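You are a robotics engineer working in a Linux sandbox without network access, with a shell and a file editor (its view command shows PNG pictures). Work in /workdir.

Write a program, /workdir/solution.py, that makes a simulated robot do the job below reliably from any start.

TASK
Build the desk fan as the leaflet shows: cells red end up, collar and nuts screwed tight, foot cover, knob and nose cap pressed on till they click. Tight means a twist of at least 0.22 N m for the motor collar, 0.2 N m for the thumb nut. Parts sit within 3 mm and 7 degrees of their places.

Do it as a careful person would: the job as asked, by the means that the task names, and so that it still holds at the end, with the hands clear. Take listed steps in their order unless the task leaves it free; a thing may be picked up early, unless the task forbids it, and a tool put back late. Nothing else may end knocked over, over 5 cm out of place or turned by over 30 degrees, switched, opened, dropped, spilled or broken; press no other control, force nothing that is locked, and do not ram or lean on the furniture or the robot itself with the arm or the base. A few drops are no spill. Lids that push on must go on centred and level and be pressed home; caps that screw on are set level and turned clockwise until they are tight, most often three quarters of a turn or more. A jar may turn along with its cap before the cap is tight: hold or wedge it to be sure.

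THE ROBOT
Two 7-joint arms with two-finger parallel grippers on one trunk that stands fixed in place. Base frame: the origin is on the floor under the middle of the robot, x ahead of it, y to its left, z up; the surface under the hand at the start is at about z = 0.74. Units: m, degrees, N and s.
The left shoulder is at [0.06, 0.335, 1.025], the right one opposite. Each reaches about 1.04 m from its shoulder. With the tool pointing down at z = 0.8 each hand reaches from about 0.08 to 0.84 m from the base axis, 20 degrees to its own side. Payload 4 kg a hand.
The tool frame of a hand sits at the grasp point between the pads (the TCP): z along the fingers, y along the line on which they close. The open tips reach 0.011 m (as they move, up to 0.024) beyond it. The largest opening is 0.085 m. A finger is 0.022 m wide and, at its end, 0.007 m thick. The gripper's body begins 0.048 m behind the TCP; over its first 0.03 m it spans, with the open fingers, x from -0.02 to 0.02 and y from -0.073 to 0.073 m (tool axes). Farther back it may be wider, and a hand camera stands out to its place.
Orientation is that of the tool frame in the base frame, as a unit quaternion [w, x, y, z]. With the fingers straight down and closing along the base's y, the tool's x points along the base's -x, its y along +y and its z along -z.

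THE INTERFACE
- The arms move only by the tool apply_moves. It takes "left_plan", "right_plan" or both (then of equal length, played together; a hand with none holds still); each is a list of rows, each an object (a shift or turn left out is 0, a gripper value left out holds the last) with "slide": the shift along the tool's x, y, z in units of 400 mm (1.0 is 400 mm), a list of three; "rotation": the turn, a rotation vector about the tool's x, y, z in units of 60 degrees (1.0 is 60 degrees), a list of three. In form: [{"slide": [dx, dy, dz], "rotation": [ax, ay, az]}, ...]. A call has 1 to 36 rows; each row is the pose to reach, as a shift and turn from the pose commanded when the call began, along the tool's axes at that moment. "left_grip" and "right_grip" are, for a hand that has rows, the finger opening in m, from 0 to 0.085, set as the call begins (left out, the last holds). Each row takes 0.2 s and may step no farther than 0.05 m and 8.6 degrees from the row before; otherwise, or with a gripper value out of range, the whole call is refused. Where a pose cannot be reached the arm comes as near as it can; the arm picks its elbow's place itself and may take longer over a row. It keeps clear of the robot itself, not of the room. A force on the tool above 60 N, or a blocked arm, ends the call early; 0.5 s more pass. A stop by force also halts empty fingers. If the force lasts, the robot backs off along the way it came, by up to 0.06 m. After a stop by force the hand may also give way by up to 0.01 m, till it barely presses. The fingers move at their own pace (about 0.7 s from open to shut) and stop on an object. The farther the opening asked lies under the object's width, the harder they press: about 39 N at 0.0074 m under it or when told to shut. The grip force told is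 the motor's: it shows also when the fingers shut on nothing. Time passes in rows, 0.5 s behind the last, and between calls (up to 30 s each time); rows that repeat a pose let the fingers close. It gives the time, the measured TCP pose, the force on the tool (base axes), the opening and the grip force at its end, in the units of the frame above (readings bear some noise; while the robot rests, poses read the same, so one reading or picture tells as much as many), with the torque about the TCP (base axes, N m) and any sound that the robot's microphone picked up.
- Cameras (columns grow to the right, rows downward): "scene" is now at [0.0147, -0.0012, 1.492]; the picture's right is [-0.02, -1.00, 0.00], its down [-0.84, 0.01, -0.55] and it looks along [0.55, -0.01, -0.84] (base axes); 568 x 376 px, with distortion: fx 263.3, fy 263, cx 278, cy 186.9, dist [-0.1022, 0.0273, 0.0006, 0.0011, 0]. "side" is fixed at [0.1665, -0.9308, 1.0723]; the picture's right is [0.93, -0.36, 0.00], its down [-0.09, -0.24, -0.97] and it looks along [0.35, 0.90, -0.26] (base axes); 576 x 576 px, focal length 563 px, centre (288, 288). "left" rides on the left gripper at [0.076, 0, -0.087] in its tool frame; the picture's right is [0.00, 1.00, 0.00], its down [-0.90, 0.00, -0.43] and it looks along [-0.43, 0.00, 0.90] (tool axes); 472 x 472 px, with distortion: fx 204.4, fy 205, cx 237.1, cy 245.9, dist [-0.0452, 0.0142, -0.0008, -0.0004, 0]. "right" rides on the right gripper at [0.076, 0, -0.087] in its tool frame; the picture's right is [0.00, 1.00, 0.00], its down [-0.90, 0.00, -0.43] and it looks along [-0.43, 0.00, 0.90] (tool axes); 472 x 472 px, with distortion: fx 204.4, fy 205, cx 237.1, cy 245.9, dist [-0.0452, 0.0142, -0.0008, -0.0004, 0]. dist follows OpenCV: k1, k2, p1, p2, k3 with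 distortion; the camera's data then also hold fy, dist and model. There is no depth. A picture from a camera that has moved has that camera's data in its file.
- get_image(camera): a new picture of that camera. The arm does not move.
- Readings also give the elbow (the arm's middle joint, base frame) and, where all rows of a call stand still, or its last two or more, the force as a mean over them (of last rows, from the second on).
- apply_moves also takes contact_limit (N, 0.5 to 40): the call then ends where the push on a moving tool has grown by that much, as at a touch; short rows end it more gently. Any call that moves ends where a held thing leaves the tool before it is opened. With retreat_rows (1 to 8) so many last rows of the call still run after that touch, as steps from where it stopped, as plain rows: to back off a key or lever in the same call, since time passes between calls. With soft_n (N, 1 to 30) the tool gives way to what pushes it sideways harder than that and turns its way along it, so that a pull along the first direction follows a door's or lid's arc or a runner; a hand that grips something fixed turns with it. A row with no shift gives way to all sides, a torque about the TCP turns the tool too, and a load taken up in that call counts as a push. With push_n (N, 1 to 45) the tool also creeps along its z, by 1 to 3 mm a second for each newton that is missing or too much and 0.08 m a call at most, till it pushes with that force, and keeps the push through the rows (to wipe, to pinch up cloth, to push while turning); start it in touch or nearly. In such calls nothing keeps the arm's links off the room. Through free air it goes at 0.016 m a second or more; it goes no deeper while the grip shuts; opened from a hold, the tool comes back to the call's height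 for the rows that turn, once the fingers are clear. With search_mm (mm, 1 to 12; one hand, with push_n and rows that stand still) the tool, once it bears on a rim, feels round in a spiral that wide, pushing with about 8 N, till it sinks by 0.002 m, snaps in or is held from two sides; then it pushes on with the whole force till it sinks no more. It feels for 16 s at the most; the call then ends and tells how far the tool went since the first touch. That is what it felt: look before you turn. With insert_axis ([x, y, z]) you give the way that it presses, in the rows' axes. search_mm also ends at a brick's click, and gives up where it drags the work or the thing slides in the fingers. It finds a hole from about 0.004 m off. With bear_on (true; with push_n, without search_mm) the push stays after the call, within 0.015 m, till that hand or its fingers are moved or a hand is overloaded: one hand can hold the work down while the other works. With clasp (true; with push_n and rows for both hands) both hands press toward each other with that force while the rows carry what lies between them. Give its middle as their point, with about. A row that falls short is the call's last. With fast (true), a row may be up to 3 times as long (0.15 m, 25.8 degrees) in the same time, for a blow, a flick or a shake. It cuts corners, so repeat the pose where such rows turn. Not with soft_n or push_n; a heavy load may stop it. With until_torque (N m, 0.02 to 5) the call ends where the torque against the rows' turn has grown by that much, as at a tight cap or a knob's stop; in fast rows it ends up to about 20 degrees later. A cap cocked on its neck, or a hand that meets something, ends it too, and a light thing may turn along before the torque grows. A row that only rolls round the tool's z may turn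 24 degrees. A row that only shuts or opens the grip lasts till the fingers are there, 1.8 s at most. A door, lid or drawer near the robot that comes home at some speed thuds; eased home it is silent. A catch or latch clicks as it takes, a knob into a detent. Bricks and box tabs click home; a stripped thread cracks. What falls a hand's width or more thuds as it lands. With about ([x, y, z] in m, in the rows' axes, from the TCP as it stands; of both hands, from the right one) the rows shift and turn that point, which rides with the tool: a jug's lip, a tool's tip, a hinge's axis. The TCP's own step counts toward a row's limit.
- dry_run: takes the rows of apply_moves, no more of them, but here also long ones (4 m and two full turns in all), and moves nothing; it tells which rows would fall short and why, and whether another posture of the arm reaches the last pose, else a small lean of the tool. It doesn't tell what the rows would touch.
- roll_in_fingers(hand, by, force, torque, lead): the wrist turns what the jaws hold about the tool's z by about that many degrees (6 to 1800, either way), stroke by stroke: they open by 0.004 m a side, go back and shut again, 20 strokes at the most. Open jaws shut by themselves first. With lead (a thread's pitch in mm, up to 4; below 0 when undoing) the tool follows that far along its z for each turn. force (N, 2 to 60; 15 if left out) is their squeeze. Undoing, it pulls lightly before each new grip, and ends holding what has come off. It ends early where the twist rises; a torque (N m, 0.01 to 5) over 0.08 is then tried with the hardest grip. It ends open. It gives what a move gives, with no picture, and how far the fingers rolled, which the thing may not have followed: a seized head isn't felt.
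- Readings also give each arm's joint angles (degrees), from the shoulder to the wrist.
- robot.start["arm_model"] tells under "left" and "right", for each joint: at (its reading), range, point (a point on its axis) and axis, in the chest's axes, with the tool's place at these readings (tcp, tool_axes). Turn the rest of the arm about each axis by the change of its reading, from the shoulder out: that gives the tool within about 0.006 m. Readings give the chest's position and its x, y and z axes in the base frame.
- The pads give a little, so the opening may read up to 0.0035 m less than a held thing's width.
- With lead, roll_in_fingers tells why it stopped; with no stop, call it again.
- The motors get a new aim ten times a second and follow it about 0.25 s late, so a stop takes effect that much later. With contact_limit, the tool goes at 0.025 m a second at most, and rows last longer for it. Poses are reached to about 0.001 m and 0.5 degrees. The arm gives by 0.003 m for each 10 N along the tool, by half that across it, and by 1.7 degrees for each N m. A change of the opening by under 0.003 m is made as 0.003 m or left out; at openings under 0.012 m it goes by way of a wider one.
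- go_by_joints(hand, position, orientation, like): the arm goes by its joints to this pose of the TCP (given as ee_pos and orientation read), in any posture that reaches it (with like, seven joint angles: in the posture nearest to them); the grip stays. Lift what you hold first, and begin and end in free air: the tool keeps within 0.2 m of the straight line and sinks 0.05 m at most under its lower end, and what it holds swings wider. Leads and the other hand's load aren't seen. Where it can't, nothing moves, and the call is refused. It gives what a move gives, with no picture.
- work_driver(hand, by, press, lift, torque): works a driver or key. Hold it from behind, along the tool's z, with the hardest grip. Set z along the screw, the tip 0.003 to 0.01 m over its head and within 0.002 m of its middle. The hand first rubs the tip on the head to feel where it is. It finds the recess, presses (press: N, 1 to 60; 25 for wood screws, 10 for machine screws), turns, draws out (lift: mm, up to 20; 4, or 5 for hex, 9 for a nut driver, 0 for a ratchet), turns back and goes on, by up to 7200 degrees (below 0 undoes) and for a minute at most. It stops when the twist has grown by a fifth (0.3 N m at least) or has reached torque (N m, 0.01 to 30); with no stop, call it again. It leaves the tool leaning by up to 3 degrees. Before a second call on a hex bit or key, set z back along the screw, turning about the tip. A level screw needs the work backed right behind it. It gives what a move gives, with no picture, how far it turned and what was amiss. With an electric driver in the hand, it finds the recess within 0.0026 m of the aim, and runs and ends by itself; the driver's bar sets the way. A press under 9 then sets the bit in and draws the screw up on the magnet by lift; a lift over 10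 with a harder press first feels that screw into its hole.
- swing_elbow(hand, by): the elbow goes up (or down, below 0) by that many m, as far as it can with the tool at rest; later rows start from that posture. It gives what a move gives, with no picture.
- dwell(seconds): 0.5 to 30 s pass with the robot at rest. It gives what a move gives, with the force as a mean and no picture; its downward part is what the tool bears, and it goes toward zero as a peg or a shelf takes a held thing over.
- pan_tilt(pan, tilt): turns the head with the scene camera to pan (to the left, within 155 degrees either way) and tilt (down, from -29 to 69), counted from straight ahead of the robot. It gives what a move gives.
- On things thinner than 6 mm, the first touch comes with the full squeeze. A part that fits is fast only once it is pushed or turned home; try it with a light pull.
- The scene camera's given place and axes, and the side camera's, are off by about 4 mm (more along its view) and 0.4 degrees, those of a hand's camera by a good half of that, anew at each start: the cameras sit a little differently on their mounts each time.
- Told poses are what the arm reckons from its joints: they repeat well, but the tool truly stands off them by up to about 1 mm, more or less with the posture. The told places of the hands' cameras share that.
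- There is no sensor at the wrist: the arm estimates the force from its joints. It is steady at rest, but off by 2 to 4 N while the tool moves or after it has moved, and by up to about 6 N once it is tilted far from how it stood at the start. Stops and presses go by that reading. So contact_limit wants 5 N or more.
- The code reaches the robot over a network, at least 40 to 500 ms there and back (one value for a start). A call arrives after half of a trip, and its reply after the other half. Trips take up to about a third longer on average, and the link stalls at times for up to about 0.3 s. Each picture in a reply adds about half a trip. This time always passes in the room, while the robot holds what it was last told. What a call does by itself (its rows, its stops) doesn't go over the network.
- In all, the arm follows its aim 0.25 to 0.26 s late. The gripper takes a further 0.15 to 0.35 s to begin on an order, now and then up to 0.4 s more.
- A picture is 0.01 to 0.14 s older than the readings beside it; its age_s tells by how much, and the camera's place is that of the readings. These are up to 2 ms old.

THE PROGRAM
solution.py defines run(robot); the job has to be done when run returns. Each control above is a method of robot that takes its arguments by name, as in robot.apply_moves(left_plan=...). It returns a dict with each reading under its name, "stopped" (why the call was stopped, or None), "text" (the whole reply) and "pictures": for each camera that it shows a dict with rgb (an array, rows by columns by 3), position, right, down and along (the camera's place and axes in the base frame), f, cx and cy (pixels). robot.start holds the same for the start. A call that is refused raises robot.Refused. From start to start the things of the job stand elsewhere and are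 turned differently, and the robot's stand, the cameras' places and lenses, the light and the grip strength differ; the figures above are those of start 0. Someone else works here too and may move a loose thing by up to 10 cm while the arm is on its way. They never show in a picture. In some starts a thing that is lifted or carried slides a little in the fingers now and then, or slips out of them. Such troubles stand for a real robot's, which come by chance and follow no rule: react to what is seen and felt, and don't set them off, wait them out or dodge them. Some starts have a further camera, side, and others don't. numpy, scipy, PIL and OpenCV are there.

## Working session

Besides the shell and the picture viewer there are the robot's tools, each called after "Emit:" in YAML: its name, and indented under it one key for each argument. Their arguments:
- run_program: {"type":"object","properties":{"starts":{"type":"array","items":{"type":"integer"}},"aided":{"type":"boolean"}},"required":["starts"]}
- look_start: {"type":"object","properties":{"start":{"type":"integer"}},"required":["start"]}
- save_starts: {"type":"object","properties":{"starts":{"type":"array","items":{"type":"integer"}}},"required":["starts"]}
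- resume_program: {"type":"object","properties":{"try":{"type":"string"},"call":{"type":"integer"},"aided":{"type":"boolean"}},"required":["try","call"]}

Start 0 reads:
time_s: 0.0
left_ee_pos: [0.4443, 0.1189, 1.0693]
left_orientation: [0.001, -0.001, 1.0, 0.0]
left_contact_force: [0.0, 0.0, 0.0]
left_torque: [0.0, 0.0, 0.0]
left_grip_width: 0.0852
left_gripper_force: 0.0
left_joint angles: [0.7, 22.6, -42.2, 80.0, 15.1, 83.0, 137.4]
left_elbow: [0.2181, 0.335, 1.4151]
right_ee_pos: [0.496, -0.3834, 1.0315]
right_orientation: [0.001, 0.0, 1.0, 0.0]
right_contact_force: [0.0, 0.0, 0.0]
right_torque: [0.0, 0.0, 0.0]
right_grip_width: 0.0852
right_gripper_force: 0.0
right_joint angles: [28.2, 23.7, 52.5, 87.7, -19.1, 78.0, -154.1]
right_elbow: [0.2169, -0.255, 1.4081]
chest position: [0.0, 0.0001, 1.0248]
chest axes: [[1.0, 0.0, 0.0], [0.0, 1.0, 0.0], [0.0, 0.0, 1.0]]
head pan, tilt: [-0.9, 57.0]
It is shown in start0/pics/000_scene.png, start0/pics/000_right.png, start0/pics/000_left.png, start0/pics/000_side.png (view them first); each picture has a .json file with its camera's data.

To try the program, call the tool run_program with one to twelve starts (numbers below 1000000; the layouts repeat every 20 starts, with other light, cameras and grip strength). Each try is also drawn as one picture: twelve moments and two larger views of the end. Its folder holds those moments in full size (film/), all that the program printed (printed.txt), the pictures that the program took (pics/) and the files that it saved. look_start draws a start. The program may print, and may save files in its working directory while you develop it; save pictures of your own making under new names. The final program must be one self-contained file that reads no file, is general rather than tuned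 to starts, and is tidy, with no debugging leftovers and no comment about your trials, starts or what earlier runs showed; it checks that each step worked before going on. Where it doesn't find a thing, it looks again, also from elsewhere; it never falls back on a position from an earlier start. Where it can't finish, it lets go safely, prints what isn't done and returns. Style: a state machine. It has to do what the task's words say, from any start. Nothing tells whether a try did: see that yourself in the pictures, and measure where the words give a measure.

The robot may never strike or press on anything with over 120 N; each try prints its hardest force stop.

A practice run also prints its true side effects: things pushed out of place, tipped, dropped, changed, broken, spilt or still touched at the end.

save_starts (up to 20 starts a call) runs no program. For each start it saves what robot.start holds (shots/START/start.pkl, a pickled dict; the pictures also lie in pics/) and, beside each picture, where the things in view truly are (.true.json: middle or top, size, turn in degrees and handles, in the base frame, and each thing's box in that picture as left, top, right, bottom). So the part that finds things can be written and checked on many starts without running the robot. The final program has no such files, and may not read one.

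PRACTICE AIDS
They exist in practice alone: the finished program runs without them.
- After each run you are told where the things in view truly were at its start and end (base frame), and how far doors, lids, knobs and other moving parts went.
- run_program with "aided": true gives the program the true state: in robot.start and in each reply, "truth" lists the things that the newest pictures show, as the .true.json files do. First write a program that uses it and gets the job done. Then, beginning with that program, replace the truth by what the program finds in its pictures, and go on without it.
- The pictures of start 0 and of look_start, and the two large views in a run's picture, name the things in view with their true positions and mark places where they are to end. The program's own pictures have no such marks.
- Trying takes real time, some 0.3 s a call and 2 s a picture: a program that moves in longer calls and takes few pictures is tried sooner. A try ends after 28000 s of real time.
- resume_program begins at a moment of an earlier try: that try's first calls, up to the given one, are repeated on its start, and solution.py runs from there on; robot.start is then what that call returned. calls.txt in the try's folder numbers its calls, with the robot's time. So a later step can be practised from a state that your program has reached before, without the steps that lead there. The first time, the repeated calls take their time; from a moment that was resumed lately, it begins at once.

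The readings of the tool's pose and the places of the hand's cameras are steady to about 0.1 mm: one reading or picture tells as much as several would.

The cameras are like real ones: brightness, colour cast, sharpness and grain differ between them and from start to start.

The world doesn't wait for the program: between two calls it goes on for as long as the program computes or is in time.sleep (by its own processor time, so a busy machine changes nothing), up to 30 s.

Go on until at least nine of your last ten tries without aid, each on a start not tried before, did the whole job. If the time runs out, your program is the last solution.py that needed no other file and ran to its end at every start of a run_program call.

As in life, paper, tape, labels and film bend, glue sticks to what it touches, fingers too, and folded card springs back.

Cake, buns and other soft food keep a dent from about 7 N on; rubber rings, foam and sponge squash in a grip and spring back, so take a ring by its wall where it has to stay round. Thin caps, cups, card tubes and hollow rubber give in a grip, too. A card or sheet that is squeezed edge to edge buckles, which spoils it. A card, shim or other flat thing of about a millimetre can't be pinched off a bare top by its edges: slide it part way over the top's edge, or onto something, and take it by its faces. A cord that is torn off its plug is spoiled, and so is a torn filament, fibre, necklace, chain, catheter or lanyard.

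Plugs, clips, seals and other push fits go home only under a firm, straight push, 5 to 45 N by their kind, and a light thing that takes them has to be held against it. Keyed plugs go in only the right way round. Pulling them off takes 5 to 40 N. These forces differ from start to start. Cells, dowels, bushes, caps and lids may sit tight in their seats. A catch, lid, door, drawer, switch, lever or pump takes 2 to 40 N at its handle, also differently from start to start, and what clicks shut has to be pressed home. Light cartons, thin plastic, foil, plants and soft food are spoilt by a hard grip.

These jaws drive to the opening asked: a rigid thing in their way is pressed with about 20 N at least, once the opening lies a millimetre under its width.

```bash
cd /workdir; ls -laR . | head -100; nproc; free -g; python3 -c "import cv2, numpy, scipy; print(cv2.__version__, numpy.__version__, scipy.__version__)"; python3 --version
```

```text
.:
total 16
drwxr-xr-x  4 agent agent 4096 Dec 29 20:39 .
drwxr-xr-x 22 root  root  4096 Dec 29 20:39 ..
drwxr-xr-x  2 agent agent 4096 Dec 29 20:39 pics
drwxr-xr-x  3 agent agent 4096 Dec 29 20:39 start0

./pics:
total 8
drwxr-xr-x 2 agent agent 4096 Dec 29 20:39 .
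drwxr-xr-x 4 agent agent 4096 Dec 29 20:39 ..

./start0:
total 12
drwxr-xr-x 3 agent agent 4096 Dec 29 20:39 .
drwxr-xr-x 4 agent agent 4096 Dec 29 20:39 ..
drwxr-xr-x 2 agent agent 4096 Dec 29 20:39 pics

./start0/pics:
total 1524
drwxr-xr-x 2 agent agent   4096 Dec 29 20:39 .
drwxr-xr-x 3 agent agent   4096 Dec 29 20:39 ..
-rw-r--r-- 1 agent agent    274 Jan  1  1970 000_left.json
-rw-r--r-- 1 agent agent 328915 Jan  1  1970 000_left.png
-rw-r--r-- 1 agent agent    275 Jan  1  1970 000_right.json
-rw-r--r-- 1 agent agent 354667 Jan  1  1970 000_right.png
-rw-r--r-- 1 agent agent    277 Jan  1  1970 000_scene.json
-rw-r--r-- 1 agent agent 298886 Jan  1  1970 000_scene.png
-rw-r--r-- 1 agent agent    197 Jan  1  1970 000_side.json
-rw-r--r-- 1 agent agent 545923 Jan  1  1970 000_side.png
2
               total        used        free      shared  buff/cache   available
Mem:               3           0           3           0           0           3
Swap:              0           0           0
4.12.0 2.3.5 1.16.1
Python 3.13.15
```

View /workdir/start0/pics/000_scene.png

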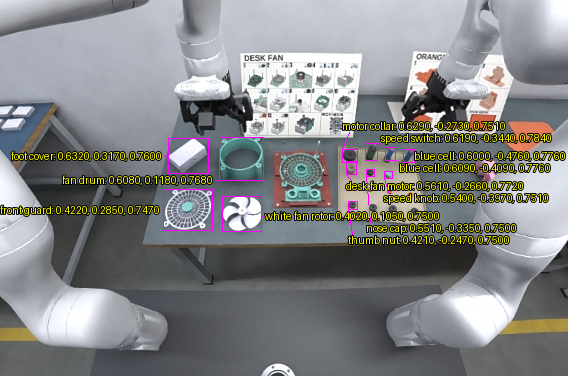

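View /workdir/start0/pics/000_right.png

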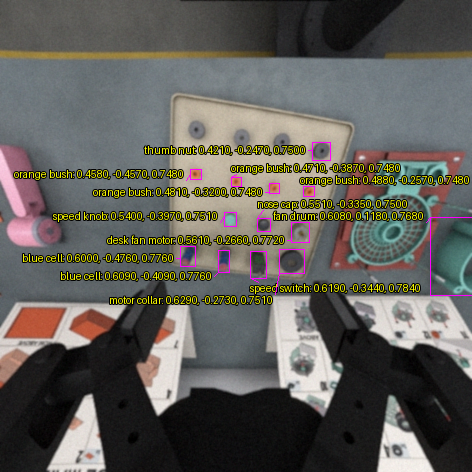

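View /workdir/start0/pics/000_left.png

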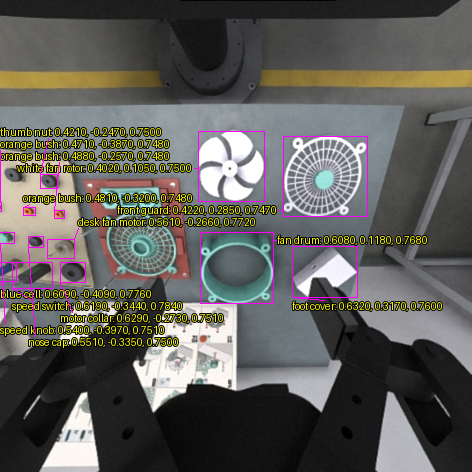

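View /workdir/start0/pics/000_side.png

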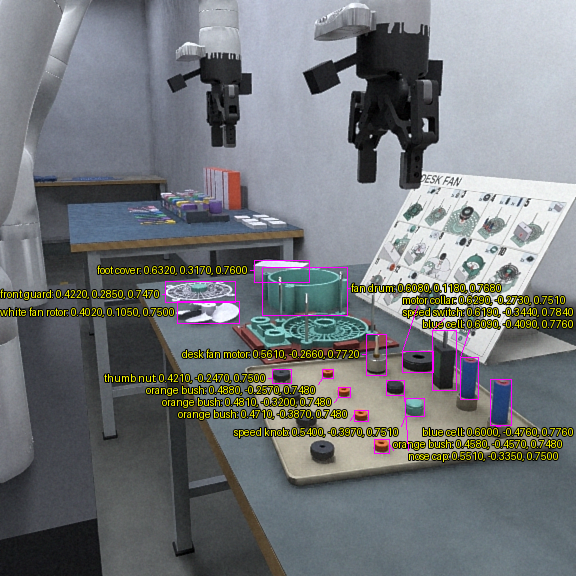

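Emit:
save_starts:
  starts: [0,1,2,3,4,5,6,7,8,9,10,11,12,13,14,15,16,17,18,19]

```text
shots/0: start.pkl, pics/000_scene.true.json, pics/000_right.true.json, pics/000_left.true.json, pics/000_side.true.json
shots/1: start.pkl, pics/000_scene.true.json, pics/000_right.true.json, pics/000_left.true.json, pics/000_side.true.json
shots/2: start.pkl, pics/000_scene.true.json, pics/000_right.true.json, pics/000_left.true.json, pics/000_side.true.json
shots/3: start.pkl, pics/000_scene.true.json, pics/000_right.true.json, pics/000_left.true.json, pics/000_side.true.json
shots/4: start.pkl, pics/000_scene.true.json, pics/000_right.true.json, pics/000_left.true.json, pics/000_side.true.json
shots/5: start.pkl, pics/000_scene.true.json, pics/000_right.true.json, pics/000_left.true.json, pics/000_side.true.json
shots/6: start.pkl, pics/000_scene.true.json, pics/000_right.true.json, pics/000_left.true.json, pics/000_side.true.json
shots/7: start.pkl, pics/000_scene.true.json, pics/000_right.true.json, pics/000_left.true.json, pics/000_side.true.json
shots/8: start.pkl, pics/000_scene.true.json, pics/000_right.true.json, pics/000_left.true.json, pics/000_side.true.json
shots/9: start.pkl, pics/000_scene.true.json, pics/000_right.true.json, pics/000_left.true.json, pics/000_side.true.json
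shots/10: start.pkl, pics/000_scene.true.json, pics/000_right.true.json, pics/000_left.true.json, pics/000_side.true.json
shots/11: start.pkl, pics/000_scene.true.json, pics/000_right.true.json, pics/000_left.true.json, pics/000_side.true.json
shots/12: start.pkl, pics/000_scene.true.json, pics/000_right.true.json, pics/000_left.true.json, pics/000_side.true.json
shots/13: start.pkl, pics/000_scene.true.json, pics/000_right.true.json, pics/000_left.true.json, pics/000_side.true.json
shots/14: start.pkl, pics/000_scene.true.json, pics/000_right.true.json, pics/000_left.true.json, pics/000_side.true.json
shots/15: start.pkl, pics/000_scene.true.json, pics/000_right.true.json, pics/000_left.true.json, pics/000_side.true.json
shots/16: start.pkl, pics/000_scene.true.json, pics/000_right.true.json, pics/000_left.true.json, pics/000_side.true.json
shots/17: start.pkl, pics/000_scene.true.json, pics/000_right.true.json, pics/000_left.true.json, pics/000_side.true.json
shots/18: start.pkl, pics/000_scene.true.json, pics/000_right.true.json, pics/000_left.true.json, pics/000_side.true.json
shots/19: start.pkl, pics/000_scene.true.json, pics/000_right.true.json, pics/000_left.true.json, pics/000_side.true.json
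```

```bash
cd /workdir; cat start0/pics/*.json; ls -R shots | head -40
```

```text
{"position": [0.3684, 0.12, 1.1552], "right": [-0.0005, 1.0, -0.0001], "down": [0.9014, 0.0004, 0.4328], "along": [0.4328, 0.0001, -0.9015], "f": 204.4, "cx": 237.1, "cy": 245.9, "fy": 205.0, "dist": [-0.0452, 0.0142, -0.0008, -0.0004, 0], "model": "radial", "age_s": 0.023}{"position": [0.4202, -0.3834, 1.1181], "right": [0.0013, 1.0, 0.001], "down": [0.9021, -0.0016, 0.4316], "along": [0.4316, 0.0004, -0.9021], "f": 204.4, "cx": 237.1, "cy": 245.9, "fy": 205.0, "dist": [-0.0452, 0.0142, -0.0008, -0.0004, 0], "model": "radial", "age_s": 0.021}{"position": [0.0147, -0.0012, 1.492], "right": [-0.0162, -0.9999, 0.0], "down": [-0.8381, 0.0136, -0.5453], "along": [0.5452, -0.0089, -0.8382], "f": 263.3, "cx": 278.0, "cy": 186.9, "fy": 263.0, "dist": [-0.1022, 0.0273, 0.0006, 0.0011, 0], "model": "radial", "age_s": 0.051}{"position": [0.1665, -0.9308, 1.0723], "right": [0.9327, -0.3607, 0.0], "down": [-0.092, -0.2378, -0.9669], "along": [0.3488, 0.9019, -0.255], "f": 563.0, "cx": 288.0, "cy": 288.0, "age_s": 0.036}shots:
0
1
10
11
12
13
14
15
16
17
18
19
2
3
4
5
6
7
8
9

shots/0:
pics
start.pkl

shots/0/pics:
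000_left.json
000_left.png
000_left.true.json
000_right.json
000_right.png
000_right.true.json
000_scene.json
000_scene.png
000_scene.true.json
000_side.json
000_side.png
000_side.true.json
```

```bash
cd /workdir; cat shots/0/pics/000_right.true.json; echo; cat shots/0/pics/000_scene.true.json; echo; python3 -c "
import pickle
s=pickle.load(open('shots/0/start.pkl','rb'))
for k,v in s.items():
    if k=='pictures':
        for c,p in v.items(): print(c,{a:(b if a!='rgb' else b.shape) for a,b in p.items()})
    else: print(k,repr(v))
"
```

```text
{"time_s": 0.0, "things": [{"name": "desk fan motor", "centre": [0.561, -0.266, 0.772], "size": [0.028, 0.028, 0.056], "yaw": -100.0, "tilt": 0, "foot_top_z": [0.744, 0.8], "box": [291, 222, 309, 242]}, {"name": "blue cell", "centre": [0.609, -0.409, 0.776], "size": [0.018, 0.018, 0.065], "yaw": -93.0, "tilt": 0, "foot_top_z": [0.744, 0.809], "box": [218, 250, 229, 272]}, {"name": "blue cell", "centre": [0.6, -0.476, 0.776], "size": [0.018, 0.018, 0.065], "yaw": -101.0, "tilt": 0, "foot_top_z": [0.744, 0.809], "box": [180, 246, 195, 266]}, {"name": "speed switch", "centre": [0.619, -0.344, 0.784], "size": [0.024, 0.02, 0.08], "yaw": -99.0, "tilt": 0, "foot_top_z": [0.744, 0.824], "box": [250, 251, 266, 278]}, {"name": "white fan rotor", "centre": [0.402, 0.105, 0.75], "size": [0.122, 0.116, 0.021], "yaw": -71.0, "tilt": 0, "foot_top_z": [0.74, 0.761]}, {"name": "fan drum", "centre": [0.608, 0.118, 0.768], "size": [0.15, 0.15, 0.056], "yaw": -87.0, "tilt": 0, "foot_top_z": [0.74, 0.796], "box": [430, 217, 481, 295]}, {"name": "front guard", "centre": [0.422, 0.285, 0.747], "size": [0.15, 0.15, 0.014], "yaw": -93.0, "tilt": 0, "foot_top_z": [0.74, 0.754]}, {"name": "orange bush", "centre": [0.488, -0.257, 0.748], "size": [0.016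, 0.014, 0.008], "yaw": -96.0, "tilt": 0, "foot_top_z": [0.744, 0.752], "box": [303, 186, 314, 196]}, {"name": "orange bush", "centre": [0.481, -0.32, 0.748], "size": [0.016, 0.014, 0.008], "yaw": -95.0, "tilt": 0, "foot_top_z": [0.744, 0.752], "box": [269, 183, 279, 193]}, {"name": "orange bush", "centre": [0.471, -0.387, 0.748], "size": [0.016, 0.014, 0.008], "yaw": -99.0, "tilt": 0, "foot_top_z": [0.744, 0.752], "box": [231, 177, 241, 186]}, {"name": "orange bush", "centre": [0.458, -0.457, 0.748], "size": [0.016, 0.014, 0.008], "yaw": -99.0, "tilt": 0, "foot_top_z": [0.744, 0.752], "box": [190, 169, 201, 179]}, {"name": "motor collar", "centre": [0.629, -0.273, 0.751], "size": [0.048, 0.048, 0.015], "yaw": -99.0, "tilt": 0, "foot_top_z": [0.744, 0.759], "box": [279, 249, 304, 273]}, {"name": "foot cover", "centre": [0.632, 0.317, 0.76], "size": [0.116, 0.04, 0.069], "yaw": -42.0, "tilt": 90, "foot_top_z": [0.74, 0.78]}, {"name": "speed knob", "centre": [0.54, -0.397, 0.751], "size": [0.022, 0.022, 0.014], "yaw": -104.0, "tilt": 0, "foot_top_z": [0.744, 0.758], "box": [224, 212, 236, 226]}, {"name": "nose cap", "centre": [0.551, -0.335, 0.75], "size": [0.024, 0.024, 0.013], "yaw": -93.0, "tilt": 0, "foot_top_z": [0.744, 0.757], "box": [257, 218, 270, 231]}, {"name": "thumb nut", "centre": [0.421, -0.247, 0.75], "size": [0.025, 0.025, 0.013], "yaw": -93.0, "tilt": 0, "foot_top_z": [0.744, 0.757], "box": [312, 142, 330, 160]}]}
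{"time_s": 0.0, "things": [{"name": "desk fan motor", "centre": [0.561, -0.266, 0.772], "size": [0.028, 0.028, 0.056], "yaw": -100.0, "tilt": 0, "foot_top_z": [0.744, 0.8], "box": [346, 161, 356, 174]}, {"name": "blue cell", "centre": [0.609, -0.409, 0.776], "size": [0.018, 0.018, 0.065], "yaw": -93.0, "tilt": 0, "foot_top_z": [0.744, 0.809], "box": [385, 147, 395, 160]}, {"name": "blue cell", "centre": [0.6, -0.476, 0.776], "size": [0.018, 0.018, 0.065], "yaw": -101.0, "tilt": 0, "foot_top_z": [0.744, 0.809], "box": [403, 149, 414, 162]}, {"name": "speed switch", "centre": [0.619, -0.344, 0.784], "size": [0.024, 0.02, 0.08], "yaw": -99.0, "tilt": 0, "foot_top_z": [0.744, 0.824], "box": [365, 143, 377, 160]}, {"name": "white fan rotor", "centre": [0.402, 0.105, 0.75], "size": [0.122, 0.116, 0.021], "yaw": -71.0, "tilt": 0, "foot_top_z": [0.74, 0.761], "box": [222, 196, 261, 231]}, {"name": "fan drum", "centre": [0.608, 0.118, 0.768], "size": [0.15, 0.15, 0.056], "yaw": -87.0, "tilt": 0, "foot_top_z": [0.74, 0.796], "box": [219, 137, 263, 180]}, {"name": "front guard", "centre": [0.422, 0.285, 0.747], "size": [0.15, 0.15, 0.014], "yaw": -93.0, "tilt": 0, "foot_top_z": [0.74, 0.754], "box": [163, 189, 212, 230]}, {"name": "orange bush", "centre": [0.488, -0.257, 0.748], "size": [0.016, 0.014, 0.008], "yaw": -96.0, "tilt": 0, "foot_top_z": [0.744, 0.752]}, {"name": "orange bush", "centre": [0.481, -0.32, 0.748], "size": [0.016, 0.014, 0.008], "yaw": -95.0, "tilt": 0, "foot_top_z": [0.744, 0.752]}, {"name": "orange bush", "centre": [0.471, -0.387, 0.748], "size": [0.016, 0.014, 0.008], "yaw": -99.0, "tilt": 0, "foot_top_z": [0.744, 0.752]}, {"name": "orange bush", "centre": [0.458, -0.457, 0.748], "size": [0.016, 0.014, 0.008], "yaw": -99.0, "tilt": 0, "foot_top_z": [0.744,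 0.752]}, {"name": "motor collar", "centre": [0.629, -0.273, 0.751], "size": [0.048, 0.048, 0.015], "yaw": -99.0, "tilt": 0, "foot_top_z": [0.744, 0.759], "box": [342, 149, 357, 162]}, {"name": "foot cover", "centre": [0.632, 0.317, 0.76], "size": [0.116, 0.04, 0.069], "yaw": -42.0, "tilt": 90, "foot_top_z": [0.74, 0.78], "box": [168, 138, 208, 173]}, {"name": "speed knob", "centre": [0.54, -0.397, 0.751], "size": [0.022, 0.022, 0.014], "yaw": -104.0, "tilt": 0, "foot_top_z": [0.744, 0.758], "box": [384, 171, 392, 178]}, {"name": "nose cap", "centre": [0.551, -0.335, 0.75], "size": [0.024, 0.024, 0.013], "yaw": -93.0, "tilt": 0, "foot_top_z": [0.744, 0.757], "box": [366, 169, 374, 176]}, {"name": "thumb nut", "centre": [0.421, -0.247, 0.75], "size": [0.025, 0.025, 0.013], "yaw": -93.0, "tilt": 0, "foot_top_z": [0.744, 0.757], "box": [348, 201, 357, 209]}]}
stopped None
text 'time_s: 0.0\nleft_ee_pos: [0.4443, 0.1189, 1.0693]\nleft_orientation: [0.001, -0.001, 1.0, 0.0]\nleft_contact_force: [0.0, 0.0, 0.0]\nleft_torque: [0.0, 0.0, 0.0]\nleft_grip_width: 0.0852\nleft_gripper_force: 0.0\nleft_joint angles: [0.7, 22.6, -42.2, 80.0, 15.1, 83.0, 137.4]\nleft_elbow: [0.2181, 0.335, 1.4151]\nright_ee_pos: [0.496, -0.3834, 1.0315]\nright_orientation: [0.001, 0.0, 1.0, 0.0]\nright_contact_force: [0.0, 0.0, 0.0]\nright_torque: [0.0, 0.0, 0.0]\nright_grip_width: 0.0852\nright_gripper_force: 0.0\nright_joint angles: [28.2, 23.7, 52.5, 87.7, -19.1, 78.0, -154.1]\nright_elbow: [0.2169, -0.255, 1.4081]\nchest position: [0.0, 0.0001, 1.0248]\nchest axes: [[1.0, 0.0, 0.0], [0.0, 1.0, 0.0], [0.0, 0.0, 1.0]]\nhead pan, tilt: [-0.9, 57.0]'
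time_s 0.0
left_ee_pos [0.4443, 0.1189, 1.0693]
left_orientation [0.001, -0.001, 1.0, 0.0]
left_contact_force [0.0, 0.0, 0.0]
left_torque [0.0, 0.0, 0.0]
left_grip_width 0.0852
left_gripper_force 0.0
left_joint angles [0.7, 22.6, -42.2, 80.0, 15.1, 83.0, 137.4]
left_elbow [0.2181, 0.335, 1.4151]
right_ee_pos [0.496, -0.3834, 1.0315]
right_orientation [0.001, 0.0, 1.0, 0.0]
right_contact_force [0.0, 0.0, 0.0]
right_torque [0.0, 0.0, 0.0]
right_grip_width 0.0852
right_gripper_force 0.0
right_joint angles [28.2, 23.7, 52.5, 87.7, -19.1, 78.0, -154.1]
right_elbow [0.2169, -0.255, 1.4081]
chest position [0.0, 0.0001, 1.0248]
chest axes [[1.0, 0.0, 0.0], [0.0, 1.0, 0.0], [0.0, 0.0, 1.0]]
head pan, tilt [-0.9, 57.0]
scene {'position': array([ 1.470e-02, -1.200e-03,  1.492e+00]), 'right': array([-0.0162, -0.9999,  0.    ]), 'down': array([-0.8381,  0.0136, -0.5453]), 'along': array([ 0.5452, -0.0089, -0.8382]), 'f': 263.3, 'cx': 278.0, 'cy': 186.9, 'fy': 263.0, 'dist': array([-0.1022,  0.0273,  0.0006,  0.0011,  0.    ]), 'model': 'radial', 'age_s': 0.051, 'rgb': (376, 568, 3)}
right {'position': array([ 0.4202, -0.3834,  1.1181]), 'right': array([0.0013, 1.    , 0.001 ]), 'down': array([ 0.9021, -0.0016,  0.4316]), 'along': array([ 4.316e-01,  4.000e-04, -9.021e-01]), 'f': 204.4, 'cx': 237.1, 'cy': 245.9, 'fy': 205.0, 'dist': array([-0.0452,  0.0142, -0.0008, -0.0004,  0.    ]), 'model': 'radial', 'age_s': 0.021, 'rgb': (472, 472, 3)}
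left {'position': array([0.3684, 0.12  , 1.1552]), 'right': array([-5.e-04,  1.e+00, -1.e-04]), 'down': array([9.014e-01, 4.000e-04, 4.328e-01]), 'along': array([ 4.328e-01,  1.000e-04, -9.015e-01]), 'f': 204.4, 'cx': 237.1, 'cy': 245.9, 'fy': 205.0, 'dist': array([-0.0452,  0.0142, -0.0008, -0.0004,  0.    ]), 'model': 'radial', 'age_s': 0.023, 'rgb': (472, 472, 3)}
side {'position': array([ 0.1665, -0.9308,  1.0723]), 'right': array([ 0.9327, -0.3607,  0.    ]), 'down': array([-0.092 , -0.2378, -0.9669]), 'along': array([ 0.3488,  0.9019, -0.255 ]), 'f': 563.0, 'cx': 288.0, 'cy': 288.0, 'age_s': 0.036, 'rgb': (576, 576, 3)}
arm_model {'left': {'at': [0.74, 22.58, -42.18, 80.0, 15.11, 82.98, 137.42], 'range': [[-175.0, 175.0], [-126.0, 126.0], [-175.0, 175.0], [2.0, 145.0], [-175.0, 175.0], [-117.0, 117.0], [-175.0, 175.0]], 'point': [[0.06, 0.33, -0.1284], [0.0601, 0.3354, 0.0], [0.1409, 0.3407, 0.1942], [0.2177, 0.335, 0.3901], [0.3663, 0.1905, 0.3668], [0.4437, 0.1194, 0.3541], [0.444, 0.1191, 0.1866]], 'axis': [[0.0, 0.0, -1.0], [0.0128, 0.9999, 0.0], [0.384, -0.0049, 0.9233], [0.6294, 0.733, -0.2578], [0.732, -0.6707, -0.1199], [0.6757, 0.7372, 0.001], [0.0024, -0.0008, -1.0]], 'slides': [False, False, False, False, False, False, False], 'tcp': [0.4443, 0.119, 0.0446], 'tool_axes': [[-1.0, -0.0014, -0.0024], [-0.0014, 1.0, -0.0009], [0.0024, -0.0008, -1.0]]}, 'right': {'at': [28.23, 23.68, 52.53, 87.68, -19.06, 78.0, -154.07], 'range': [[-175.0, 175.0], [-126.0, 126.0], [-175.0, 175.0], [2.0, 145.0], [-175.0, 175.0], [-117.0, 117.0], [-175.0, 175.0]], 'point': [[0.06, -0.33, -0.1284], [0.0625, -0.3347, 0.0], [0.14, -0.3004, 0.1927], [0.2167, -0.2548, 0.3833], [0.4024, -0.3383, 0.3381], [0.4956, -0.3835, 0.3162], [0.4959, -0.3833, 0.1487]], 'axis': [[0.0, 0.0, 1.0],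 [-0.473, 0.8811, 0.0], [-0.3539, -0.19, -0.9158], [0.3526, 0.8798, -0.3188], [-0.8799, 0.4276, 0.207], [0.4373, 0.8993, 0.0008], [-0.0012, -0.0003, 1.0]], 'slides': [False, False, False, False, False, False, False], 'tcp': [0.4961, -0.3832, 0.0067], 'tool_axes': [[-1.0, 0.0001, -0.0012], [0.0001, 1.0, 0.0003], [0.0012, 0.0003, -1.0]]}}
```

```bash
cd /workdir; mkdir -p v; python3 -c "
import cv2, numpy as np
ims=[cv2.imread(f'shots/{i}/pics/000_scene.png') for i in range(20)]
print([i.shape for i in ims])
ims=[cv2.resize(i,(568,376)) for i in ims]
for k in range(2):
    sub=ims[k*10:k*10+10]+[np.zeros_like(ims[0])]*2
    cv2.imwrite(f'v/m{k}.png',np.vstack([np.hstack(sub[r*3:r*3+3]) for r in range(4)]))
"
```

```text
[(376, 568, 3), (376, 568, 3), (376, 568, 3), (376, 568, 3), (376, 568, 3), (376, 568, 3), (376, 568, 3), (376, 568, 3), (376, 568, 3), (376, 568, 3), (376, 568, 3), (376, 568, 3), (376, 568, 3), (376, 568, 3), (376, 568, 3), (376, 568, 3), (376, 568, 3), (376, 568, 3), (376, 568, 3), (376, 568, 3)]
```

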